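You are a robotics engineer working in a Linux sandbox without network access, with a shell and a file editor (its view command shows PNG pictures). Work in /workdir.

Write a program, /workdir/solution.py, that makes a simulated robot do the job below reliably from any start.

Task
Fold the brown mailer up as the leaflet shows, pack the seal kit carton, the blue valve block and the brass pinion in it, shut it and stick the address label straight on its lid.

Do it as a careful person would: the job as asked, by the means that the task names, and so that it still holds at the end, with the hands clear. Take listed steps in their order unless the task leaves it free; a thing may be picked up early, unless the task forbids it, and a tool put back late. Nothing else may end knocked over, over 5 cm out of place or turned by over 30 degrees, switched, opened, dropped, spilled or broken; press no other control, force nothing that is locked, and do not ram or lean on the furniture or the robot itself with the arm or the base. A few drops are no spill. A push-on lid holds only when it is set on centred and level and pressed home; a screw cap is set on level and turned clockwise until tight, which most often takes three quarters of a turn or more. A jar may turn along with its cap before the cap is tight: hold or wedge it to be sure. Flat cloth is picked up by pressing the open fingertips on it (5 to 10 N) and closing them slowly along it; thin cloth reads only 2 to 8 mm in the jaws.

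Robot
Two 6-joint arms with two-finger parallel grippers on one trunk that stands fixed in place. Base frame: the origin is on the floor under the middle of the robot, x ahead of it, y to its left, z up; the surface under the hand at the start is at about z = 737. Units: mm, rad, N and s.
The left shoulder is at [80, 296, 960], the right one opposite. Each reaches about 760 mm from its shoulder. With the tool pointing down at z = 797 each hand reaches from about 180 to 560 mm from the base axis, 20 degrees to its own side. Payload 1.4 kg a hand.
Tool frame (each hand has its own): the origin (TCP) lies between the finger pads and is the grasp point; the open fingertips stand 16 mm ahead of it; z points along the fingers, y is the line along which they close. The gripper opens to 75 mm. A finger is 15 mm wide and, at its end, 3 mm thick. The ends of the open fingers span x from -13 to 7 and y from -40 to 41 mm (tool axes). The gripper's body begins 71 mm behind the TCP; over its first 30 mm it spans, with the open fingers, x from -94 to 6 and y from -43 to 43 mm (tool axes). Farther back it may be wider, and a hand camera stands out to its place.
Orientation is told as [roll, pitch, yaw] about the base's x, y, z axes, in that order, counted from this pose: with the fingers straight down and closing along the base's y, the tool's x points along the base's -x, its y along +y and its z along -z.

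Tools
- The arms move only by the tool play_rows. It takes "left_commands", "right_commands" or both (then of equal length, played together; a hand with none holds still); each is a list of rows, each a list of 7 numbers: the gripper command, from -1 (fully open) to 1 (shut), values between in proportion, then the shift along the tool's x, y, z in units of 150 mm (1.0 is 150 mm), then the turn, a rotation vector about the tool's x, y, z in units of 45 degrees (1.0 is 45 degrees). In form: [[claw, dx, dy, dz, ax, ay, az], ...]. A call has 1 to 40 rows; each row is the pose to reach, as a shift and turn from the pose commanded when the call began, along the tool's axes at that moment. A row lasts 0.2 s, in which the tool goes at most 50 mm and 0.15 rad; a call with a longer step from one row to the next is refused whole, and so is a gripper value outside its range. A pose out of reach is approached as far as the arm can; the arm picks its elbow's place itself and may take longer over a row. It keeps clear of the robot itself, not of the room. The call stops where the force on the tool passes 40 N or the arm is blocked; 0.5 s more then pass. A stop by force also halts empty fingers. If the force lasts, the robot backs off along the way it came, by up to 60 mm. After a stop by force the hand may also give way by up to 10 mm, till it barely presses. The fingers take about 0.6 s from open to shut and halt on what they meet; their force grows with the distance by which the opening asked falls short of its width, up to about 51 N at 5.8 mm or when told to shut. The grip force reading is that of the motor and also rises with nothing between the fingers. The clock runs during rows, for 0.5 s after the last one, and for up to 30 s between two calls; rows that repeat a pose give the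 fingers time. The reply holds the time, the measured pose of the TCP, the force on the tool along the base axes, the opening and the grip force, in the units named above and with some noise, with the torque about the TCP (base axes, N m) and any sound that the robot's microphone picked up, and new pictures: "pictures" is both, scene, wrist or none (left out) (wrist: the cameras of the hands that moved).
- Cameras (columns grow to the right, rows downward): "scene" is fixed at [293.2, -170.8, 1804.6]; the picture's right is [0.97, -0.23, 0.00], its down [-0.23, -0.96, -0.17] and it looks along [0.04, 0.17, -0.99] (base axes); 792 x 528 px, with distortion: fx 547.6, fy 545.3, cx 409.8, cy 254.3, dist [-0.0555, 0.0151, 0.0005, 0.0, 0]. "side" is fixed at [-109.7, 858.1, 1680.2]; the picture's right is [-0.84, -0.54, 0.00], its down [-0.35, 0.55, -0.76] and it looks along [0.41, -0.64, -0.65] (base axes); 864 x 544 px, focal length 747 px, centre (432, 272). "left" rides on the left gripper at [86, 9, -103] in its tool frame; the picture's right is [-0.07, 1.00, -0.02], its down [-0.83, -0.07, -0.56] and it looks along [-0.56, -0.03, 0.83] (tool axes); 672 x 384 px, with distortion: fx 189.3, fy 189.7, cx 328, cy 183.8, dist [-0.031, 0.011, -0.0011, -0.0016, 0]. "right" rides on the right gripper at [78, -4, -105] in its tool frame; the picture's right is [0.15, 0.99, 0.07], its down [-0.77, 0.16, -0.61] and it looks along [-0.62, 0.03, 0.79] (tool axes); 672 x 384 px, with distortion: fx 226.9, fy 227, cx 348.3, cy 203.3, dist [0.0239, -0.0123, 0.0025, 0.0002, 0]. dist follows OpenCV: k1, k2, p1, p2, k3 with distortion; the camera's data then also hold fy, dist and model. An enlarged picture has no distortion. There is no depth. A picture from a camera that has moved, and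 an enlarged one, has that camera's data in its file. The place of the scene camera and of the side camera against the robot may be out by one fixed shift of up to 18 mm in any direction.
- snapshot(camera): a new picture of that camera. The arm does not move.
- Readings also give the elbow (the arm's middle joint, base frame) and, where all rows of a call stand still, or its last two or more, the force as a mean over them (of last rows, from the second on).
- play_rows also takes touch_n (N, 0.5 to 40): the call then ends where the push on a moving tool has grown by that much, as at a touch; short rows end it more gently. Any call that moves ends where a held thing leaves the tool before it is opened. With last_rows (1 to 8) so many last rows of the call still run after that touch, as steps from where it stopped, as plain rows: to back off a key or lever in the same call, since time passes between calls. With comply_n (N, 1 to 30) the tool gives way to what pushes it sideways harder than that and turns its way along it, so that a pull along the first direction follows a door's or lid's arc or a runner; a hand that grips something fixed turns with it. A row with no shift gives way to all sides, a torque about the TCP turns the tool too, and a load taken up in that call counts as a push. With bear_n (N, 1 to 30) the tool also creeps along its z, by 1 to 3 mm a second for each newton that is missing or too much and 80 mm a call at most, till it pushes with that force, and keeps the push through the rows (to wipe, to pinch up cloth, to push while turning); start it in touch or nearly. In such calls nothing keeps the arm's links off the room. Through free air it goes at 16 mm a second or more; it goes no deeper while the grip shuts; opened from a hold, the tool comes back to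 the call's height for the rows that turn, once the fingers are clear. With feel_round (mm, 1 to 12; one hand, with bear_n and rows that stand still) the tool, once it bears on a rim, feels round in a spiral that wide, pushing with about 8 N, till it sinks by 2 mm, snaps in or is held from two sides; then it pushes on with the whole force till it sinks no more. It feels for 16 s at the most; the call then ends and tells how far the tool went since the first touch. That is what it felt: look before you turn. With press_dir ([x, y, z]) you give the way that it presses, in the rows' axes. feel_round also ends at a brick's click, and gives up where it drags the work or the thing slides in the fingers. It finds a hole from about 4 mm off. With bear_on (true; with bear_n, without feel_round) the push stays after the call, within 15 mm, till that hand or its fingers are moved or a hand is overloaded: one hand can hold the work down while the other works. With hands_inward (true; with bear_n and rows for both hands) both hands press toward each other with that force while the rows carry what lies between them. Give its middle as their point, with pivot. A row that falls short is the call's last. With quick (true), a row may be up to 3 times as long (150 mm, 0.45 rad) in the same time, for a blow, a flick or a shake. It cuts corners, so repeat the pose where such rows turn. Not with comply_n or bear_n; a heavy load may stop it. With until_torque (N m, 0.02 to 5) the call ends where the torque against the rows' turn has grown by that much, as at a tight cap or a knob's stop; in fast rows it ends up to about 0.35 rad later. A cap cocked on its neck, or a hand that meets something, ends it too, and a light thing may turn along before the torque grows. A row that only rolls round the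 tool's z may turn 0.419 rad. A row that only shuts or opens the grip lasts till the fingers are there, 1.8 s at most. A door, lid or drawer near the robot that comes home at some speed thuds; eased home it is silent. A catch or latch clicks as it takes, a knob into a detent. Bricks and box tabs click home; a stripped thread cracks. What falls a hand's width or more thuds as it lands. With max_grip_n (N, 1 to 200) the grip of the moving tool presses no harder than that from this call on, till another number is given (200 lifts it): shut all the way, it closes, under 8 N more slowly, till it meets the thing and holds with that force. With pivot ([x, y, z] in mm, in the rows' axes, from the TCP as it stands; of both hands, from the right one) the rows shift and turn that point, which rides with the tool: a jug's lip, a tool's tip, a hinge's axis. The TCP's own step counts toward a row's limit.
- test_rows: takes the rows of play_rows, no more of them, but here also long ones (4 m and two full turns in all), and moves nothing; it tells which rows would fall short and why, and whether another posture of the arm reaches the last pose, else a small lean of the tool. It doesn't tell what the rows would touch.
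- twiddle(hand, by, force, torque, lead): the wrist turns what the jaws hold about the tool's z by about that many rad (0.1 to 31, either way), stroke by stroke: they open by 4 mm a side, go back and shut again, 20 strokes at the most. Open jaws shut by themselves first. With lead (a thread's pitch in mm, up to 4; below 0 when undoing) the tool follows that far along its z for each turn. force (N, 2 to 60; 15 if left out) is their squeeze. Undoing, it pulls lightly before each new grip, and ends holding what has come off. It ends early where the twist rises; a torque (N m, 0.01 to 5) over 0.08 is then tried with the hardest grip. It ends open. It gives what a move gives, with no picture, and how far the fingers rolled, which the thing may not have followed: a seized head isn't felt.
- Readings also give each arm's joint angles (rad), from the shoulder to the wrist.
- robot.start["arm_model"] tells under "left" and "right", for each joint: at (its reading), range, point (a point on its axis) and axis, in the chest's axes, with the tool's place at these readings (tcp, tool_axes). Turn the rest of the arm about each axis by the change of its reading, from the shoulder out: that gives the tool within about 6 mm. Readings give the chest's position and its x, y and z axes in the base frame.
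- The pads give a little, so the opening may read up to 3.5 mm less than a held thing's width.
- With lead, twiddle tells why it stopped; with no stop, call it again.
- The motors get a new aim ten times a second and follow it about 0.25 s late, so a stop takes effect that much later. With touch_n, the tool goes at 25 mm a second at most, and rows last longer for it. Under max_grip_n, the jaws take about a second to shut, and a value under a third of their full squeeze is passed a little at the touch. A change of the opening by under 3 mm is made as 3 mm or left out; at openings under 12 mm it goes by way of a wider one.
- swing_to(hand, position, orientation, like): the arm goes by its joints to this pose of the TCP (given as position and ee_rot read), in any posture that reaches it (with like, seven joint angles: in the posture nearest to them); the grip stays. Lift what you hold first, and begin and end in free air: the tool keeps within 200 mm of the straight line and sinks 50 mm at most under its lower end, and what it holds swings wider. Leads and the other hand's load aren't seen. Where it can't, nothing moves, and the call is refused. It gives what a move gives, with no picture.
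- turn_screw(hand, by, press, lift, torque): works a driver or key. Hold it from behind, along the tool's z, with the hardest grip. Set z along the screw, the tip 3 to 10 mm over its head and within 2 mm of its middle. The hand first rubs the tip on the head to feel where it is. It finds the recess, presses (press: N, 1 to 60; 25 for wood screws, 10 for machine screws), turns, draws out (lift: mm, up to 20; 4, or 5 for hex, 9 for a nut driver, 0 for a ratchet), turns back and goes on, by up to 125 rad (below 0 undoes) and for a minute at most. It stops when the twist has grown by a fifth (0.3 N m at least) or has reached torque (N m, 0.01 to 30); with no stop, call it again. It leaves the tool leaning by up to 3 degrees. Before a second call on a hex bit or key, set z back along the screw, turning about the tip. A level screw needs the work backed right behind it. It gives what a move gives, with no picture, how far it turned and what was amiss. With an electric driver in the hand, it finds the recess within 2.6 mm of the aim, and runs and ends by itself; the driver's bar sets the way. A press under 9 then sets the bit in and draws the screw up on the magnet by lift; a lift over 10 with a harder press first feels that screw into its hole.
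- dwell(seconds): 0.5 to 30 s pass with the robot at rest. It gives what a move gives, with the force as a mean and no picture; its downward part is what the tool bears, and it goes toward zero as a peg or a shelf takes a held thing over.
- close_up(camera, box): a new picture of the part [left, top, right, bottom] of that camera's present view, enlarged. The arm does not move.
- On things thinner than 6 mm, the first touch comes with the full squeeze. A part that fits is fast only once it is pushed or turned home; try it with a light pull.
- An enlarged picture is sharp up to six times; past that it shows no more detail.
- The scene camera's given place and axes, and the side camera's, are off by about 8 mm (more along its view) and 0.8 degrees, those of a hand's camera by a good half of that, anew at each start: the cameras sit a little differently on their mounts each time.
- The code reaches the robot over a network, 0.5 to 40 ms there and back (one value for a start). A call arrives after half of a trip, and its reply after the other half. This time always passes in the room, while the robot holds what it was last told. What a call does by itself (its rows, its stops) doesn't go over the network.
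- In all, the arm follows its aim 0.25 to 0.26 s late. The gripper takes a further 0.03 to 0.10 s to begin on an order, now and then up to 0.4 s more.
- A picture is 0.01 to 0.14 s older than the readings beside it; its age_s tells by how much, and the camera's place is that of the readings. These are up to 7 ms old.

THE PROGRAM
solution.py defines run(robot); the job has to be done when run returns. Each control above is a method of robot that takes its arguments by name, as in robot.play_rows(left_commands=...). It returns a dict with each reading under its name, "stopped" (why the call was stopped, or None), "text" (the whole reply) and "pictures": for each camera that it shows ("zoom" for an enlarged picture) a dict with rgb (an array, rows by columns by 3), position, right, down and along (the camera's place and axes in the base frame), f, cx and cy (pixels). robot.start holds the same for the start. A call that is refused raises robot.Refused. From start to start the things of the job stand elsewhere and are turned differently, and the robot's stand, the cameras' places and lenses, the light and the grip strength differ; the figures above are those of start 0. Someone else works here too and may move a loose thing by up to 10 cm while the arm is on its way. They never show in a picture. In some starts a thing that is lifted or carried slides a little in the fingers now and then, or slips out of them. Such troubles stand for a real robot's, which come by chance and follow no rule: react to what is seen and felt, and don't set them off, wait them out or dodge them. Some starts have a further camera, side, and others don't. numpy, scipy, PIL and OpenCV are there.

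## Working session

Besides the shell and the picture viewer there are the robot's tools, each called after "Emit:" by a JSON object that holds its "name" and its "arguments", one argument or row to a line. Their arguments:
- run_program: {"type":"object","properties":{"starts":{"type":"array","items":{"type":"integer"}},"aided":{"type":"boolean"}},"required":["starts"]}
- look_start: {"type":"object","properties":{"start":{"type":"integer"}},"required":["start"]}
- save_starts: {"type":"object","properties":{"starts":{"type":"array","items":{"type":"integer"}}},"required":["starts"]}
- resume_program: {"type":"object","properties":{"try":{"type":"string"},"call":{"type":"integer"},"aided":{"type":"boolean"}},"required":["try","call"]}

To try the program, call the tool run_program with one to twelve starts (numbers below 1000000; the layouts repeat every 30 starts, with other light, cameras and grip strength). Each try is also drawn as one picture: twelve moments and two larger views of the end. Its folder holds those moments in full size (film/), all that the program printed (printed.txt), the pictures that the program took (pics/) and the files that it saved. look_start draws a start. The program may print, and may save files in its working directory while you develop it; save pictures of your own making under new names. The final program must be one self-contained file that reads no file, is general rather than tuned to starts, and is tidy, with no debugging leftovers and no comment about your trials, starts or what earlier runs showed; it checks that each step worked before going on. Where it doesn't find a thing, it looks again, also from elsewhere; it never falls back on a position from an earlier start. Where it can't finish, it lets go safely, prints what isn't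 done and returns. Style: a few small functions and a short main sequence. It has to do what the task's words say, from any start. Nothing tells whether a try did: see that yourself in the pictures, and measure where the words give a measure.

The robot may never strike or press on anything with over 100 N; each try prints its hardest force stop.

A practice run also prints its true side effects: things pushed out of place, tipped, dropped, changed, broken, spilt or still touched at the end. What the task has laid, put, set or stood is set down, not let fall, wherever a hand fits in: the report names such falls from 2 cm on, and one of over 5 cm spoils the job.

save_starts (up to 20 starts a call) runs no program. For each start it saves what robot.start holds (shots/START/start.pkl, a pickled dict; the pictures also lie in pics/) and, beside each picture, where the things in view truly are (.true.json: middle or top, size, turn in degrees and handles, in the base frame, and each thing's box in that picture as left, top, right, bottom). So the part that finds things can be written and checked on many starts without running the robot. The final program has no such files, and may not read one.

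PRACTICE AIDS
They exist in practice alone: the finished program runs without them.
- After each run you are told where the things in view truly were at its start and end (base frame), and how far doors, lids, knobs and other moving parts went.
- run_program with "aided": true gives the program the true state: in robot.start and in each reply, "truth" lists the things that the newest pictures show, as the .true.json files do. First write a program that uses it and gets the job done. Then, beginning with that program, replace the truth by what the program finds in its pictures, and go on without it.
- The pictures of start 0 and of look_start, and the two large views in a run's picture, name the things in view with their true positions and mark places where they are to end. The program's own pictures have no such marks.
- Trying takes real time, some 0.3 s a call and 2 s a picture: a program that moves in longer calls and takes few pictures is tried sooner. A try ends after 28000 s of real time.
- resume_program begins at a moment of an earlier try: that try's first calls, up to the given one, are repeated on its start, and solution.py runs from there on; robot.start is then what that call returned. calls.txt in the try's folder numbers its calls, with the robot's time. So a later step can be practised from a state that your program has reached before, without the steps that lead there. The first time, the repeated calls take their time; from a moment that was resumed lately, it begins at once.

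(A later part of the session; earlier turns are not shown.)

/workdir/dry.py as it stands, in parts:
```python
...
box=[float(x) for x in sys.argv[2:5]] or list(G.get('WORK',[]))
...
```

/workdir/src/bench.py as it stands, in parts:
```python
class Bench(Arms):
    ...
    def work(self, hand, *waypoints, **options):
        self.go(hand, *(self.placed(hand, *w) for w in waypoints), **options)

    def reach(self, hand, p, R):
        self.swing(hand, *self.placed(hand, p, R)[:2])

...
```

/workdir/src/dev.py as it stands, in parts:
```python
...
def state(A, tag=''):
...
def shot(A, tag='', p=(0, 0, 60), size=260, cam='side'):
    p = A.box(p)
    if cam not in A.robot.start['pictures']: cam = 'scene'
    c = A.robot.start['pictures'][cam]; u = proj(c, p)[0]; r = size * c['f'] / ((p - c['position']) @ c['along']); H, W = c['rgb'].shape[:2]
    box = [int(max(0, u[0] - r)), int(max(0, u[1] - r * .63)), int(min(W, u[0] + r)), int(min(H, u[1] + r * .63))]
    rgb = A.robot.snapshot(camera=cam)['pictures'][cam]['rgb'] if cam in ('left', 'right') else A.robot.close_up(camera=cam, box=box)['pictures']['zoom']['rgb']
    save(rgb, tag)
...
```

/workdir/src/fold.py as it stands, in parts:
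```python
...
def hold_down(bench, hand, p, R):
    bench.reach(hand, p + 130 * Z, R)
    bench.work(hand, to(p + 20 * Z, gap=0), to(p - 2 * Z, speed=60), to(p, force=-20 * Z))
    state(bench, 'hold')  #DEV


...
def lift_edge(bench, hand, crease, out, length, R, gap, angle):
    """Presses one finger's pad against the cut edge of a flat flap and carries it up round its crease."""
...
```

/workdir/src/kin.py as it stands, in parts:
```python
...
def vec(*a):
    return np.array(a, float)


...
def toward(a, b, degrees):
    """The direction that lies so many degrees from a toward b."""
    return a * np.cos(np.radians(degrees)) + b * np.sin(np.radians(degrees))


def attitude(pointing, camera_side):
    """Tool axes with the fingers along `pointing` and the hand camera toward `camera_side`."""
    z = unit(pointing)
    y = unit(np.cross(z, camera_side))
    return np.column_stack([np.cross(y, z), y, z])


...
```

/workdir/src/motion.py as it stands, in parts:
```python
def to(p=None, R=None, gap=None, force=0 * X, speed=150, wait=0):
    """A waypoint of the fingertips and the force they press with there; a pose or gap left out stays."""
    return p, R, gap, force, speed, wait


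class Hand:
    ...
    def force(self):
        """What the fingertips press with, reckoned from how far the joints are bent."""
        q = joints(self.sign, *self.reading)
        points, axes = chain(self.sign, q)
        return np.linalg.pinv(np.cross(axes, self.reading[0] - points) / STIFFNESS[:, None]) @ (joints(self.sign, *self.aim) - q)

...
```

```bash
cd /workdir && ./last
```

```text
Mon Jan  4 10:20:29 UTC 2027
== runs/019_start0
== front call 41
[hold] 35 l=(-172,404,201 e -9,-7,0 w75 F0.3,-0.2,1.4) r=(30,-45,-1 e -0,5,4 w0 F-0.1,1.0,-19.5) box=366,1,739,-8,0
[28] 36 r=(27,-48,-4 e 3,8,7 w0 F-0.1,0.8,-26.9)
[down] 40 l=(-124,37,3 e 2,-2,2 w50 F-0.1,0.1,-3.6)
[edge] 41 l=(-112,33,4 e -2,2,1 w50 F5.5,0.4,-3.0)
[fz-2] 42 
[fz0] 43 
[fz1] 44 
[fz2] 44 l=(-111,33,6 e -3,2,-1 w50 F6.7,0.2,2.0)
[fz3] 45 FW=2
[fz4] 46 l=(-111,33,8 e -3,2,-3 w51 F7.0,0.2,2.6)
[fz5] 47 FW=4
[fz6] 48 l=(-111,33,9 e -3,2,-4 w50 F7.6,0.1,3.2)
[fz8] 48 l=(-65,17,34 e -49,18,-29 w50 F1.2,0.1,0.3) box=369,1,739,-9,0 FW=1
[down] 50 l=(-124,33,-1 e 2,2,2 w50 F-0.2,0.2,-4.2)
[edge] 52 l=(-108,29,0 e -6,6,1 w51 F8.2,0.4,-3.1)
[fz-2] 53 l=(-102,31,2 e -11,4,-1 w51 F8.0,-0.0,-1.0) r=(30,-49,-4 e -0,9,7 w0 F-0.3,1.6,-27.5) box=373,-1,739,-10,0
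[fz0] 54 
[fz1] 54 
[fz2] 55 
[fz3] 56 
[fz4] 56 l=(-101,32,5 e -12,3,-3 w51 F8.3,-0.3,3.4) FW=3
[fz5] 57 l=(-101,32,7 e -12,3,-6 w51 F8.6,-0.1,2.6) FW=5
[fz6] 58 l=(-50,15,27 e -64,20,-26 w50 F1.0,0.1,1.6) box=375,-2,739,-11,0 FW=0
EXC Failed('a pose was out of reach') ['test:616', 'work:427', 'go:195', 'move:192', 'note:173']
[exc] 61 l=(-125,37,8 e 0,0,0 w50 F0.0,0.0,0.0) r=(31,-50,-4 e 0,0,0 w0 F0.0,0.0,0.0)
left hand out of reach, approached as far as the arm can: row 11 (row 11: the arm would meet the robot's body; short by 4.0 mm and 0.017 rad)
```

View /workdir/pics/m.png

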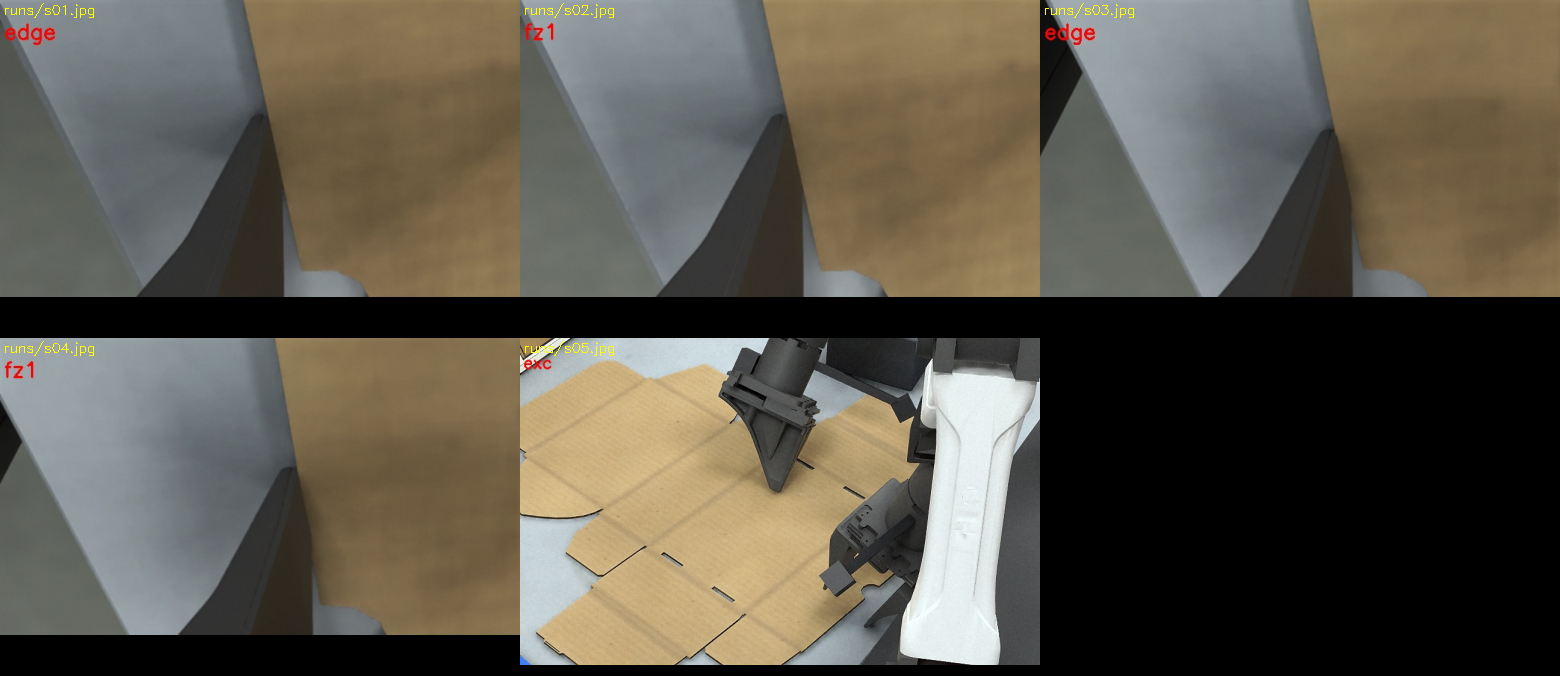

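```bash
cd /workdir && cat > exp/t.py <<'EOF'

def test(A):
    hand, R = A.right, attitude((0, -0.2, -1), -X)
    A.reach(hand, vec(90, 190, 100), R)
    hold_down(A, A.left, vec(40, 10, 3), attitude((0.5, -0.6, -1), (-1, 1, 0)))
    lift_edge(A, hand, vec(103, 105, 0), Y, 61.6, R, 50, 80)
    A.work(hand,to((103,110,85)),to((108,185,65)));state(A,'rel')
    c=vec(110,105,1.5); T=lambda a:attitude(-toward(Y,Z,a),-X)
    A.work(hand,to(c+85*toward(Y,Z,33),T(40),30),to(c+38*toward(Y,Z,33),speed=60),to(gap=0,wait=.6)); state(A,'pinch')
    for a in (50,70,90):
        A.work(hand,to(c+38*toward(Y,Z,a),T(a))); state(A,a)
    shot(A,'pinch',cam='right')
    F=0
    for a in range(8, 91, 8):
        r=np.hypot(43.5,38); b=41+a; t=toward(Z,-X,b)
        A.work(hand, to((66.5, 105, 1.5) + r * toward(X, Z, b), attitude(toward(-Z,X,a*.6), -X), force=F*t, speed=60))
        state(A, a); F=np.clip((hand.force@A.box.R)@t,0,15)
    shot(A,'up');shot(A,'up',cam='right')
STAGES=[('front',test),('end',lambda A:0)]
EOF
./mk exp/t.py from=018_start0:front; python3 dry.py 0 374 1 -8
```

```text
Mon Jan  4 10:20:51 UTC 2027
resume 018_start0 call 41Traceback (most recent call last):
  File "solution.py", line 603, in run
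    step(A); state(A, name + ' done')
    ~~~~^^^
  File "solution.py", line 610, in test
    A.reach(hand, vec(90, 190, 100), R)
    ~~~~~~~^^^^^^^^^^^^^^^^^^^^^^^^^^^^
  File "solution.py", line 430, in reach
    self.swing(hand, *self.placed(hand, p, R)[:2])
                      ~~~~~~~~~~~^^^^^^^^^^^^
  File "solution.py", line 423, in placed
    axes = self.box.R * mirror
           ^^^^^^^^^^
AttributeError: 'NoneType' object has no attribute 'R'

During handling of the above exception, another exception occurred:

Traceback (most recent call last):
  File "/workdir/dry.py", line 51, in <module>
    G['run'](m)
    ~~~~~~~~^^^
  File "solution.py", line 606, in run
    log(*[l for l in REPLY[0]['text'].split('\n') if 'reach' in l]); shot(A, 'exc')
                                                                     ~~~~^^^^^^^^^^
  File "solution.py", line 570, in shot
    p = A.box(p)
TypeError: 'NoneType' object is not callable
```

Emit:
{"name": "resume_program", "arguments": {
  "try": "018_start0",
  "call": 41,
  "aided": true
}}

```text
start 0: the program ran to its end; ended at 62 s after 24 calls; force stops 0; side effects: sp box is still touched; sp box right back ear is still touched; picture: runs/020_start0/film.png
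truly, at the start (base frame, mm): brown mailer middle [382.0, 15.0, 739.0], turned -96.0 degrees; seal kit carton middle [328.0, 345.0, 746.0], turned 45.0 degrees; brown mailer inside top [386.0, 15.0, 740.0], turned -96.0 degrees; blue valve block middle [481.0, 296.0, 745.0], turned -13.0 degrees; brass pinion middle [250.0, 260.0, 745.0], turned 61.0 degrees; address label middle [371.0, -345.0, 812.0], turned -84.0 degrees; label feeder middle [406.0, -342.0, 775.0], turned -84.0 degrees; brown mailer left front ear middle [297.0, 161.0, 739.0], turned to -0.0 degrees (shut 90.0, open 0.0); brown mailer left inner wall middle [408.0, 238.0, 739.0], turned to 0.0 degrees (shut 90.0, open 0.0); brown mailer left wall top middle [403.0, 199.0, 739.0], turned to 0.0 degrees (shut 90.0, open 0.0); brown mailer left outer wall middle [399.0, 160.0, 739.0], turned to 0.0 degrees (shut 90.0, open 0.0); brown mailer right inner wall middle [357.0, -207.0, 739.0], turned to 0.0 degrees (shut 90.0, open 0.0); brown mailer right wall top middle [362.0, -168.0, 739.0], turned to 0.0 degrees (shut 90.0, open 0.0); brown mailer front wall middle [280.0, 27.0, 739.0], turned to 0.0 degrees (shut 90.0, open 0.0); brown mailer left back ear middle [499.0, 138.0, 739.0], turned to 0.0 degrees (shut 90.0, open 0.0); brown mailer right outer wall middle [366.0, -129.0, 739.0], turned to -0.0 degrees (shut 90.0, open 0.0)
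truly, at the end (base frame, mm): brown mailer middle [359.0, 3.0, 739.0], turned -102.0 degrees; seal kit carton middle [328.0, 345.0, 746.0], turned 45.0 degrees; brown mailer inside top [363.0, 2.0, 740.0], turned -102.0 degrees; blue valve block middle [481.0, 296.0, 745.0], turned -13.0 degrees; brass pinion middle [250.0, 260.0, 745.0], turned 61.0 degrees; address label middle [371.0, -345.0, 812.0], turned -84.0 degrees; brown mailer right back ear middle [403.0, -114.0, 785.0], turned to 88.6 degrees (shut 90.0, open 0.0); brown mailer back wall middle [447.0, -15.0, 766.0], turned to 49.5 degrees (shut 90.0, open 0.0); brown mailer right outer wall middle [330.0, -139.0, 739.0], turned to 0.0 degrees (shut 90.0, open 0.0); brown mailer right lid wing middle [487.0, -151.0, 844.0], turned to 0.0 degrees (shut 90.0, open 0.0); brown mailer right wall top middle [322.0, -178.0, 739.0], turned to 0.1 degrees (shut 90.0, open 0.0); brown mailer left back ear middle [474.0, 117.0, 765.0], turned to 0.0 degrees (shut 90.0, open 0.0); brown mailer left outer wall middle [388.0, 145.0, 739.0], turned to 0.0 degrees (shut 90.0, open 0.0); brown mailer front wall middle [258.0, 24.0, 739.0], turned to 0.0 degrees (shut 90.0, open 0.0); brown mailer right inner wall middle [314.0, -217.0, 739.0], turned to -0.0 degrees (shut 90.0, open 0.0); brown mailer lid middle [512.0, -28.0, 843.0], turned to -0.1 degrees (shut 90.0, open 0.0)
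truly, parts that move: brown mailer left front ear turns from 90 (shut) to 0 (open) degrees: -0 at the start, -0 to -0 on the way, 0 at the end; brown mailer left inner wall turns from 90 (shut) to 0 (open) degrees: 0 at the start, 0 to 0 on the way, -0 at the end; brown mailer left wall top turns from 90 (shut) to 0 (open) degrees: 0 at the start, 0 to 0 on the way, 0 at the end; brown mailer left outer wall turns from 90 (shut) to 0 (open) degrees: 0 at the start, 0 to 0 on the way, 0 at the end; brown mailer right inner wall turns from 90 (shut) to 0 (open) degrees: 0 at the start, 0 to 0 on the way, -0 at the end; brown mailer right wall top turns from 90 (shut) to 0 (open) degrees: 0 at the start, 0 to 0.1 on the way, 0.1 at the end; brown mailer front wall turns from 90 (shut) to 0 (open) degrees: 0 at the start, 0 to 0 on the way, 0 at the end; brown mailer left back ear turns from 90 (shut) to 0 (open) degrees: 0 at the start, 0 to 0 on the way, 0 at the end
```

```bash
cd /workdir && ./last
```

```text
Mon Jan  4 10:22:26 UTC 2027
== runs/020_start0
== front call 41
[hold] 37 l=(36,17,2 e 4,-7,1 w0 F-0.2,-1.6,-22.8) r=(92,-191,102 e -2,1,-2 w75 F-0.3,0.4,-0.8) box=366,1,739,-8,0
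[down] 39 r=(103,-155,2 e -0,5,3 w50 F-0.1,0.5,-4.1)
   edge -4.0 -1.1
[lift] 44 r=(104,-101,59 e -1,10,7 w50 F-0.7,3.5,-4.7) RBE=67
[rel] 46 r=(107,-184,63 e 1,-1,2 w50 F0.2,-0.1,0.9) RBE=30
[pinch] 50 r=(111,-136,26 e -1,-0,-3 w2 F-0.1,0.2,-1.1) RBE=39
[50] 51 r=(111,-130,32 e -1,1,-1 w2 F-0.3,-0.1,-0.6) RBE=49
[70] 52 r=(112,-118,39 e -2,0,-1 w2 F-0.5,-0.3,-0.3) RBE=69
[90] 53 r=(110,-104,41 e -0,-1,-1 w2 F-0.3,-0.6,-0.2) RBE=89
[8] 54 r=(108,-104,45 e -4,-1,0 w2 F0.0,-0.5,0.1) BW=4
[16] 55 r=(104,-103,48 e -6,-2,2 w2 F-0.2,-0.5,0.9) BW=9
[24] 55 r=(99,-103,52 e -8,-2,2 w2 F-1.5,-0.7,2.1) BW=15
[32] 56 r=(92,-103,54 e -9,-2,2 w2 F-4.1,-1.0,3.6) BW=20
[40] 57 l=(33,17,2 e 7,-7,1 w0 F0.4,-1.7,-23.6) r=(80,-105,56 e -5,0,3 w2 F-6.0,-0.8,3.3) box=363,2,739,-9,0 BW=24
[48] 58 l=(31,16,2 e 9,-6,1 w0 F0.6,-1.7,-24.1) r=(70,-107,57 e -3,2,2 w2 F-7.7,-0.8,2.6) box=360,3,739,-11,0 BW=29
[56] 59 r=(62,-107,57 e -2,2,1 w2 F-8.8,-0.4,1.0) BW=34
[64] 60 l=(29,16,1 e 11,-6,2 w0 F0.7,-1.7,-24.2) r=(55,-107,58 e -4,2,-1 w2 F-9.0,0.1,-1.4) BW=39
[72] 61 r=(50,-106,58 e -6,1,-4 w2 F-8.8,0.3,-3.6) BW=44
[80] 61 r=(44,-106,57 e -7,1,-6 w2 F-7.3,1.1,-6.3) BW=50
EXC Failed('a pose was out of reach') ['test:622', 'work:427', 'go:195', 'move:192', 'note:173']
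[exc] 62 l=(30,16,1 e 0,0,0 w0 F0.0,0.0,0.0) r=(44,-106,57 e 0,0,0 w2 F0.0,0.0,0.0)
right hand out of reach, approached as far as the arm can: row 1 (row 1: the arm would meet the robot's body; short by 8.0 mm and 0.087 rad)
```

View /workdir/pics/m.png

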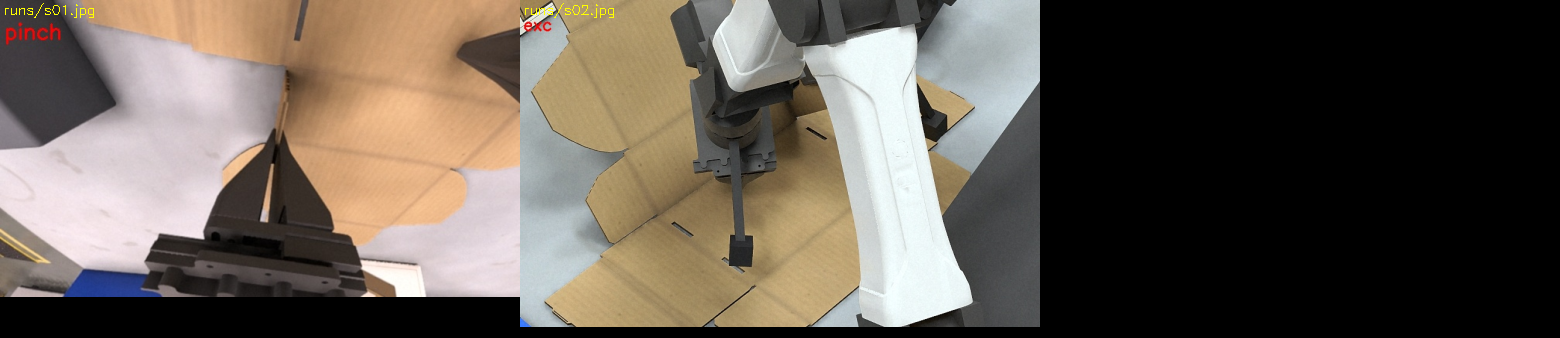

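```bash
cd /workdir && ls && wc -l src/*.py exp/*.py && cat mk last
```

```text
__pycache__
ba.py
cal0.py
cal1.py
dry.py
exp
fit0.py
geo.py
kin0.py
last
mk
mont.py
old
pics
runs
shots
solution.py
src
start0
t.py
tab.py
   36 src/bench.py
   79 src/dev.py
   24 src/find.py
   70 src/fold.py
   84 src/kin.py
   96 src/model.py
  117 src/motion.py
  100 src/vision.py
   11 exp/a.py
   21 exp/e1.py
   42 exp/e10.py
   38 exp/e2.py
   54 exp/e3.py
   21 exp/e4.py
   44 exp/e5.py
   35 exp/e6.py
   18 exp/e7.py
   30 exp/e8.py
   25 exp/e9.py
   19 exp/t.py
  964 total
#!/usr/bin/env python3
# mk exp.py [stop=STAGE] [from=RUN:STAGE]
import sys,os,base64,pickle
os.chdir('/workdir'); o=dict(a.split('=') for a in sys.argv[1:] if '=' in a); fs=[a for a in sys.argv[1:] if '=' not in a]
s=''.join(open(f).read() for f in [f'src/{n}.py' for n in 'kin motion model vision bench find fold pack shut label dev'.split() if os.path.exists(f'src/{n}.py')]+fs)
res=None
if 'from' in o:
    run,st=o['from'].split(':'); b=open(f'runs/{run}/ck_{st}.pkl','rb').read(); res=(o.get('as',st),base64.b64encode(b).decode()); print('resume',run,'call',pickle.loads(b)['call'])
s+=f'\nRESUME={res!r}\nSTOP={o.get("stop")!r}\n'
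open('solution.py','w').write(s); compile(s,'solution.py','exec'); os.system('date')
#!/bin/bash
# last [n runs] [cols] [width]
cd /workdir; rm -f pics/m.png; date; ds=$(ls -d runs/* | sort -V | tail -${1:-1}); for d in $ds; do echo "== $d"; cut -c1-300 $d/log.txt; done; f=$(find $ds -name 's[0-9]*.jpg' | sort -V); [ -n "$f" ] && ./mont.py ${2:-3} ${3:-520} $f; true
```

```bash
cd /workdir && cat src/kin.py src/motion.py
```

```text
import cv2
import numpy as np
from scipy import ndimage
from scipy.spatial.transform import Rotation

X, Y, Z = np.eye(3)
LEVEL = X + Y


class Failed(Exception):
    """A step could not be done."""


# ---------------------------------------------------------------- geometry

def vec(*a):
    return np.array(a, float)


def unit(v):
    return np.asarray(v) / np.linalg.norm(v, axis=-1, keepdims=True)


def spin(degrees):
    """The matrix of a rotation vector given in degrees."""
    return cv2.Rodrigues(np.radians(degrees))[0]


def toward(a, b, degrees):
    """The direction that lies so many degrees from a toward b."""
    return a * np.cos(np.radians(degrees)) + b * np.sin(np.radians(degrees))


def attitude(pointing, camera_side):
    """Tool axes with the fingers along `pointing` and the hand camera toward `camera_side`."""
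    z = unit(pointing)
    y = unit(np.cross(z, camera_side))
    return np.column_stack([np.cross(y, z), y, z])


# ---------------------------------------------------------------- arms

DOWN = attitude(-Z, -X)
TIP = vec(-2, 0, 16)
STIFFNESS = vec(1400, 1400, 1400, 175, 175, 175)  # N mm for each degree
JOINT_RANGE = np.array([[-148, 173], [-88, 118], [2, 175], [-88, 88], [-88, 88], [-118, 118]])


def joints(sign, p, R):
    """Joint angles in degrees that put the fingertips at this pose; sign is 1 for the left arm, -1 for the right."""
    w = p - R @ (TIP + (44, 0, 166.3)) - (60, 300 * sign, 960)
    pan = np.arctan2(w[1], w[0])
    out, across = vec(np.cos(pan), np.sin(pan), 0), vec(-np.sin(pan), np.cos(pan), 0)
    pitch = np.arctan2(-R[2, 2], R[:, 2] @ out)
    r, h = w @ out - 20 - 74 * np.cos(pitch), w[2] + 74 * np.sin(pitch)
    upper, fore, d = 264, np.hypot(245, 60), np.clip(np.hypot(r, h), 20, 516.2)
    shoulder = np.arctan2(r, h) - np.arccos((upper ** 2 + d ** 2 - fore ** 2) / (2 * upper * d))
    elbow = np.pi - np.arccos((upper ** 2 + fore ** 2 - d ** 2) / (2 * upper * fore)) + np.arctan2(60, 245)
    under = -np.sin(pitch) * out - np.cos(pitch) * Z
    roll = np.arctan2(-under @ R[:, 1], under @ R[:, 0])
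    return np.degrees([pan, shoulder, elbow, pitch - shoulder - elbow + np.pi / 2, np.arcsin(R[:, 2] @ across), roll])


def chain(sign, q):
    """A point on each joint's axis, and the axes."""
    pan = spin(q[0] * Z)
    upper, fore, wrist = (pan @ spin(a * Y) for a in np.cumsum(q[1:4]) - (0, 90, 90))
    links = [(60, 300 * sign, 960), pan @ (20, 0, 0), upper @ (0, 0, 264), fore @ (245, 0, 60), wrist @ (74, 0, 0), 0 * X]
    return np.cumsum(links, axis=0), np.array([Z, pan @ Y, pan @ Y, pan @ Y, wrist @ Z, wrist @ spin(q[4] * Z) @ X])


def bent(sign, p, R, bends):
    """Where a pose of the fingertips gets to when the joints turn on by `bends`."""
    points, axes = chain(sign, joints(sign, p, R))
    for point, axis, bend in zip(points[::-1], axes[::-1], bends[::-1]):
        turn = spin(axis * bend)
        p, R = point + turn @ (p - point), turn @ R
    return p, R


def leeway(sign, p, R):
    """Degrees that the joints have left at this pose; below zero it is out of reach."""
    q = joints(sign, p, R)
    return min(*(q - JOINT_RANGE[:, 0]), *(JOINT_RANGE[:, 1] - q), q[2] - 24)


def to(p=None, R=None, gap=None, force=0 * X, speed=150, wait=0):
    """A waypoint of the fingertips and the force they press with there; a pose or gap left out stays."""
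    return p, R, gap, force, speed, wait


class Hand:
    """One arm. `at` and `axes` tell where its fingertips are; `p`, `R`, `gap` and `push` what they were told."""

    def __init__(self, side, reading):
        self.side, self.sign = side, 1 if side == "left" else -1
        self.error = np.zeros(17)  # joint zeros, shift and tilt of the shoulder, shift and turn of the camera
        self.read(reading)
        self.gap = self.width
        self.relax()

    def read(self, reading):
        R = Rotation.from_euler("xyz", reading[self.side + "_ee_rot"]).as_matrix() @ DOWN
        self.reading = reading[self.side + "_position"] + R @ TIP, R
        self.width = reading[self.side + "_grip_width"]

    def relax(self):
        self.aim, self.push = self.reading, 0 * X
        self.p, self.R = self.true(*self.aim)

    @property
    def at(self):
        return self.true(*self.reading)[0]

    @property
    def axes(self):
        return self.true(*self.reading)[1]

    @property
    def force(self):
        """What the fingertips press with, reckoned from how far the joints are bent."""
        q = joints(self.sign, *self.reading)
        points, axes = chain(self.sign, q)
        return np.linalg.pinv(np.cross(axes, self.reading[0] - points) / STIFFNESS[:, None]) @ (joints(self.sign, *self.aim) - q)

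    def true(self, p, R):
        """The true pose that goes with one read from the motors."""
        p, R = bent(self.sign, p, R, self.error[:6])
        shoulder, tilt = vec(60, 300 * self.sign, 960), spin([*self.error[9:11], 0])
        return shoulder + self.error[6:9] + tilt @ (p - shoulder), tilt @ R

    def aim_for(self, p, R, force):
        """The pose to tell the motors, so that the soft joints press with `force` at the true pose (p, R)."""
        shoulder, tilt = vec(60, 300 * self.sign, 960), spin([*self.error[9:11], 0])
        p, R = shoulder + (p - shoulder - self.error[6:9]) @ tilt, tilt.T @ R
        points, axes = chain(self.sign, joints(self.sign, p, R))
        return bent(self.sign, p, R, np.cross(axes, p - points) @ force / STIFFNESS - self.error[:6])

    def steps(self, waypoints):
        """One (place, axes, gap, force) for each row along the waypoints."""
        steps = [(self.p, self.R, self.gap, self.push)]
        for *goal, speed, wait in waypoints:
            p, R, gap, force = steps[-1]
            p1, R1, gap1, force1 = (old if new is None else new for old, new in zip(steps[-1], goal))
            turn = Rotation.from_matrix(R.T @ R1).as_rotvec(degrees=True)
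            strain = np.linalg.norm((force1 - force) * (1, 1, 0.4))
            count = max((np.linalg.norm(p1 - p) + 3 * strain) / (0.2 * speed),
                        np.linalg.norm(turn) / 7 + strain / 3, abs(gap1 - gap) / 25, 1)
            for k in np.linspace(0, 1, int(np.ceil(count)) + 1)[1:]:
                steps.append((p + (p1 - p) * k, R @ spin(turn * k), gap + (gap1 - gap) * k, force + (force1 - force) * k))
            steps += steps[-1:] * round(wait / 0.2)
        return steps[1:]

    def row(self, p, R, gap, force):
        (p0, R0), (p, R) = self.aim, self.aim_for(p, R, force)
        shift = (p - R @ TIP - p0 + R0 @ TIP) @ R0 / 150
        turn = Rotation.from_matrix(R0.T @ R).as_rotvec(degrees=True) / 45
        return [float(v) for v in (np.clip(1 - gap / 37.5, -1, 1), *shift, *turn)]


class Arms:
    def __init__(self, robot):
        self.robot, self.heard = robot, ""
        self.left, self.right = self.hands = [Hand(side, robot.start) for side in ("left", "right")]

    def note(self, reply):
        self.heard += reply["text"]
        for hand in self.hands:
            hand.read(reply)
        if reply["stopped"] or "out of reach" in reply["text"]:
            for hand in self.hands:
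                hand.relax()
            raise Failed(reply["stopped"] or "a pose was out of reach")

    def swing(self, hand, p, R):
        """Goes through free air by the joints."""
        place, axes = aim = hand.aim_for(p, R, 0 * X)
        angles = Rotation.from_matrix(axes @ DOWN).as_euler("xyz")
        self.note(self.robot.swing_to(hand=hand.side, position=(place - axes @ TIP).tolist(), orientation=angles.tolist()))
        hand.p, hand.R, hand.push, hand.aim = p, R, 0 * X, aim

    def move(self, paths, **options):
        """Plays {hand: waypoints} together."""
        steps = {hand: hand.steps(path) for hand, path in paths.items()}
        count = max(map(len, steps.values()))
        for first in range(0, count, 40):
            part = {hand: (s + s[-1:] * (count - len(s)))[first:first + 40] for hand, s in steps.items()}
            reply = self.robot.play_rows(**{h.side + "_commands": [h.row(*step) for step in s] for h, s in part.items()}, **options)
            for hand, s in part.items():
                hand.p, hand.R, hand.gap, hand.push = s[-1]
                hand.aim = hand.aim_for(hand.p, hand.R, hand.push)
            self.note(reply)

    def go(self, hand, *waypoints, **options):
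        self.move({hand: waypoints}, **options)

    def settle(self, hand):
        """Makes up for what friction keeps a free hand short of its goal, and returns that much."""
        short = hand.p - hand.at
        self.go(hand, to(hand.p + short))
        return short
```

```bash
cd /workdir && cat src/model.py src/vision.py
```

```text
# ---------------------------------------------------------------- the mailer

def blank():
    """The panels of the flat blank: name -> (parent, the way it lies from its crease, crease, outline).
    x runs from the middle of the floor toward the lid, y to the left."""
    def across(*half):
        return np.array(half + tuple((x, -y) for x, y in half[::-1]))

    def along(*half):
        return np.array(half + tuple((-x, y) for x, y in half[::-1]))

    panels = {"floor": (None, X, 0, across((-66.5, 108.3), (66.5, 108.3))),
              "front": ("floor", -X, 66.5, across((-138.4, 105), (-66.5, 105))),
              "back": ("floor", X, 66.5, across((66.5, 105), (139.4, 105))),
              "lid": ("back", X, 139.4, across((139.4, 97), (268.5, 97))),
              "tuck": ("lid", X, 268.5, across((268.5, 92.3), (315.6, 92.3), (329.7, 85.8), (335.6, 72.5)))}
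    ear = np.array([(69.5, 105), (69.5, 166.6), (120.8, 166.6), (134.3, 141.5), (136.7, 105)])
    wing = np.array([(141.5, 97), (146.6, 114.9), (157, 130.4), (175.8, 147), (196.7, 160.3), (239.6, 160.3), (262, 97)])
    for side, s in ("left", 1), ("right", -1):
        panels[side + " front ear"] = "front", s * Y, 105, ear * (-1, s)
        panels[side + " back ear"] = "back", s * Y, 105, ear * (1, s)
        panels[side + " wing"] = "lid", s * Y, 97, wing * (1, s)
        panels[side + " outer"] = "floor", s * Y, 108.3, along((67.4, 108.3), (67.4, 181.3)) * (1, s)
        panels[side + " top"] = side + " outer", s * Y, 181.3, along((63.6, 181.3), (63.4, 188)) * (1, s)
        panels[side + " inner"] = side + " top", s * Y, 188, along((63.4, 188), (60.5, 258.4)) * (1, s)
    return panels


PANELS = blank()


class Mailer:
    """Where the mailer lies (x, y, the table's height, heading) and how far each crease is folded."""

    def __init__(self, *pose):
        self.pose = vec(*pose)
        self.fold = {name: np.zeros(1) for name in PANELS}

    @property
    def R(self):
        return spin(self.pose[3] * Z)

    def __call__(self, *p):
        """From the mailer's axes to the robot's."""
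        return self.pose[:3] + np.squeeze(p) @ self.R.T

    def local(self, p):
        return (p - self.pose[:3]) @ self.R

    def frames(self):
        """For each panel the axes and the origin that carry it from the flat blank to its place."""
        frames = {None: (self.R, self(0, 0, 1.5))}
        for name, (parent, out, crease, _) in PANELS.items():
            R, origin = frames[parent]
            turned = R @ spin(vec(out[1], -out[0], 0) * self.fold[name])
            frames[name] = turned, origin + (R - turned) @ out * crease
        return frames

    def faces(self):
        """Each panel's corners and normal."""
        frames = self.frames()
        return [(frames[name][1] + panel[3] @ frames[name][0].T[:2], frames[name][0][:, 2]) for name, panel in PANELS.items()]


def covered(faces, eye, points):
    """Which rays from the eye through these points meet one of the faces."""
    hit = np.zeros(len(points), bool)
    for corners, normal in faces:
        depth = (corners[0] - eye) @ normal / ((points - eye) @ normal + 1e-9)
        inward = np.cross(normal, np.roll(corners, -1, 0) - corners)
        sides = (eye + (points - eye) * depth[:, None]) @ inward.T - (corners * inward).sum(1)
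        hit |= (depth > 0) & ((sides >= 0).all(1) | (sides <= 0).all(1))
    return hit


def silhouette(faces, eye, thickness):
    """Points of the faces' edges that stand against the background, as weights of the corners;
    also the shift from the middle of the card to its skin, and the directions along and out of the edges."""
    corners = np.vstack([c for c, _ in faces])
    rows, first, pick = [], 0, np.eye(len(corners))
    for face, normal in faces:
        for i in range(len(face)):
            a, b = first + i, first + (i + 1) % len(face)
            edge = corners[b] - corners[a]
            out = unit(np.cross(edge, corners[a] - eye))
            out *= np.sign(out @ (corners[a] - face.mean(0)))
            rest = normal * np.sign(normal @ out) * thickness / 2, unit(edge), out
            for k in np.linspace(0, 1, int(np.linalg.norm(edge) / 4) + 2)[1:-1]:
                rows.append((pick[a] * (1 - k) + pick[b] * k, *rest))
        first += len(face)
    weights, skin, along, out = map(np.array, zip(*rows))
    points = weights @ corners
    free = ~covered(faces, eye, points + out) & ~covered(faces, eye, points + 4 * out)
    return weights[free], skin[free], along[free], out[free]


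# ---------------------------------------------------------------- seeing

ARM_SPREAD = vec(1, 1, 1, 3, 3, 3, 10, 5, 3, 0.8, 0.8, 4, 4, 4, 0.3, 0.3, 0.3)
SCENE_SPREAD = vec(10, 10, 12, 0.6, 0.6, 0.6)


class View:
    """A picture. Its camera's place is put right by `error`, which may get better known later."""

    def __init__(self, picture, error, hand=None):
        self.data, self.error, self.hand, self.reading = picture, error, hand, hand and hand.reading
        self.rgb = cv2.GaussianBlur(picture["rgb"].astype("f"), (0, 0), 0.8)
        self.light = self.rgb.mean(2)
        self.brown = (self.rgb[..., 0] - self.rgb[..., 2]) / (self.light + 20)

    def camera(self):
        eye, axes = self.data["position"], np.column_stack([self.data[k] for k in ("right", "down", "along")])
        if not self.hand:
            return eye + self.error[:3], spin(self.error[3:]) @ axes
        (p0, R0), (p, R) = self.reading, self.hand.true(*self.reading)
        return p + R @ ((eye - p0) @ R0 + self.error[11:14]), R @ spin(self.error[14:]) @ R0.T @ axes

    def pixels(self, points):
        (eye, axes), lens = self.camera(), self.data
        d = (points - eye) @ axes
        x, y = np.moveaxis(d[..., :2] / np.maximum(d[..., 2:], 1), -1, 0).clip(-9, 9)
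        r, (k1, k2, p1, p2, k3) = np.minimum(x * x + y * y, 6), lens.get("dist", np.zeros(5))
        bulge = 1 + r * (k1 + r * (k2 + r * k3))
        return np.stack([lens["cx"] + lens["f"] * (x * bulge + 2 * p1 * x * y + p2 * (r + 2 * x * x)),
                         lens["cy"] + lens.get("fy", lens["f"]) * (y * bulge + p1 * (r + 2 * y * y) + 2 * p2 * x * y)], -1)


def sample(image, pixels):
    return cv2.remap(image, pixels.astype("f"), None, cv2.INTER_LINEAR, borderValue=(np.nan,) * 3)


def match_edges(view, thing, reach):
    """Pairs the thing's silhouette with the edges that the picture shows within `reach` pixels of it.
    Returns a function of the thing's corners that tells by how many pixels each pair misses."""
    faces = thing.faces()
    weights, skin, along, out = silhouette(faces, view.camera()[0], 2)
    points = weights @ np.vstack([c for c, _ in faces]) + skin
    here, ahead, outside = view.pixels(np.array([points, points + along, points + out]))
    normal = unit((ahead - here)[:, ::-1] * (1, -1) + 1e-9)
    normal *= np.sign((normal * (outside - here)).sum(1))[:, None]
    offsets = np.arange(-reach - 3, reach + 3.1, 0.5)
    lines = here[:, None] + offsets[:, None] * normal[:, None]
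    tone, light = sample(view.brown, lines), sample(view.light, lines)
    card = tone[:, :-12] > np.nanpercentile(np.append(tone[:, 0], 0.4), 65) - 0.15
    step = np.nan_to_num((tone[:, 4:-8] - tone[:, 8:-4]) * card * (light[:, 12:] > 0.45 * light[:, :-12]))
    found = step.max(1) > 0.07
    goal = (here * normal).sum(1) + offsets[6:-6][step.argmax(1)]
    return lambda corners: ((view.pixels(weights @ corners + skin) * normal).sum(1) - goal)[found]


def match_fingertips(views):
    """The same for a hand's open fingertips: they are what stays dark in all of its pictures."""
    view, light = views[0], np.max([v.light for v in views], axis=0)

    def tips(back=0):
        p, R = view.hand.true(*view.reading)
        return view.pixels(p + np.array([(6, 39, -back), (6, -39, -back)]) @ R.T)

    seen = []
    for tip, root in zip(tips(), tips(20)):
        near = tip + np.moveaxis(np.mgrid[-22:22:0.25, -22:22:0.25], 0, -1)
        patch = sample(light, near)
        dark = near[patch < np.percentile(patch, (3, 50)).mean()]
        ahead = dark @ unit(tip - root)
        seen.append(dark[ahead > ahead.max() - 2].mean(0))
    return lambda corners: np.tile((tips() - seen).ravel(), 100)


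def align(views, thing, unknowns, reach=24, also=()):
    """Tunes the unknowns, given as (array, spread), until the thing's silhouette fits the pictures.
    Returns how many points of it lie on an edge in the end."""
    spread = np.concatenate([np.broadcast_to(s, len(a)) for a, s in unknowns])
    start = np.concatenate([a for a, _ in unknowns])

    def misses(change):
        values = iter(start + change * spread)
        for array, _ in unknowns:
            array[:] = [next(values) for _ in array]
        corners = np.vstack([c for c, _ in thing.faces()])
        return np.concatenate([match(corners) for match in matches])

    change, nudges = np.zeros(len(start)), np.eye(len(start))
    for width in np.geomspace(reach, 3, 7).round():
        matches = [match_edges(view, thing, width) for view in views] + list(also)
        miss = misses(change)
        slope = np.column_stack([misses(change + 0.01 * nudge) - miss for nudge in nudges]) / 0.01
        step = 0 * change
        for _ in range(6):
            weighted = slope.T / (1 + ((miss + slope @ step) * 4 / width) ** 2) / (10 * width)
            step = -np.linalg.solve(weighted @ slope + nudges, weighted @ miss + change)
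        change += step
        miss = misses(change)
    return (abs(miss) < 1.5).sum()
```

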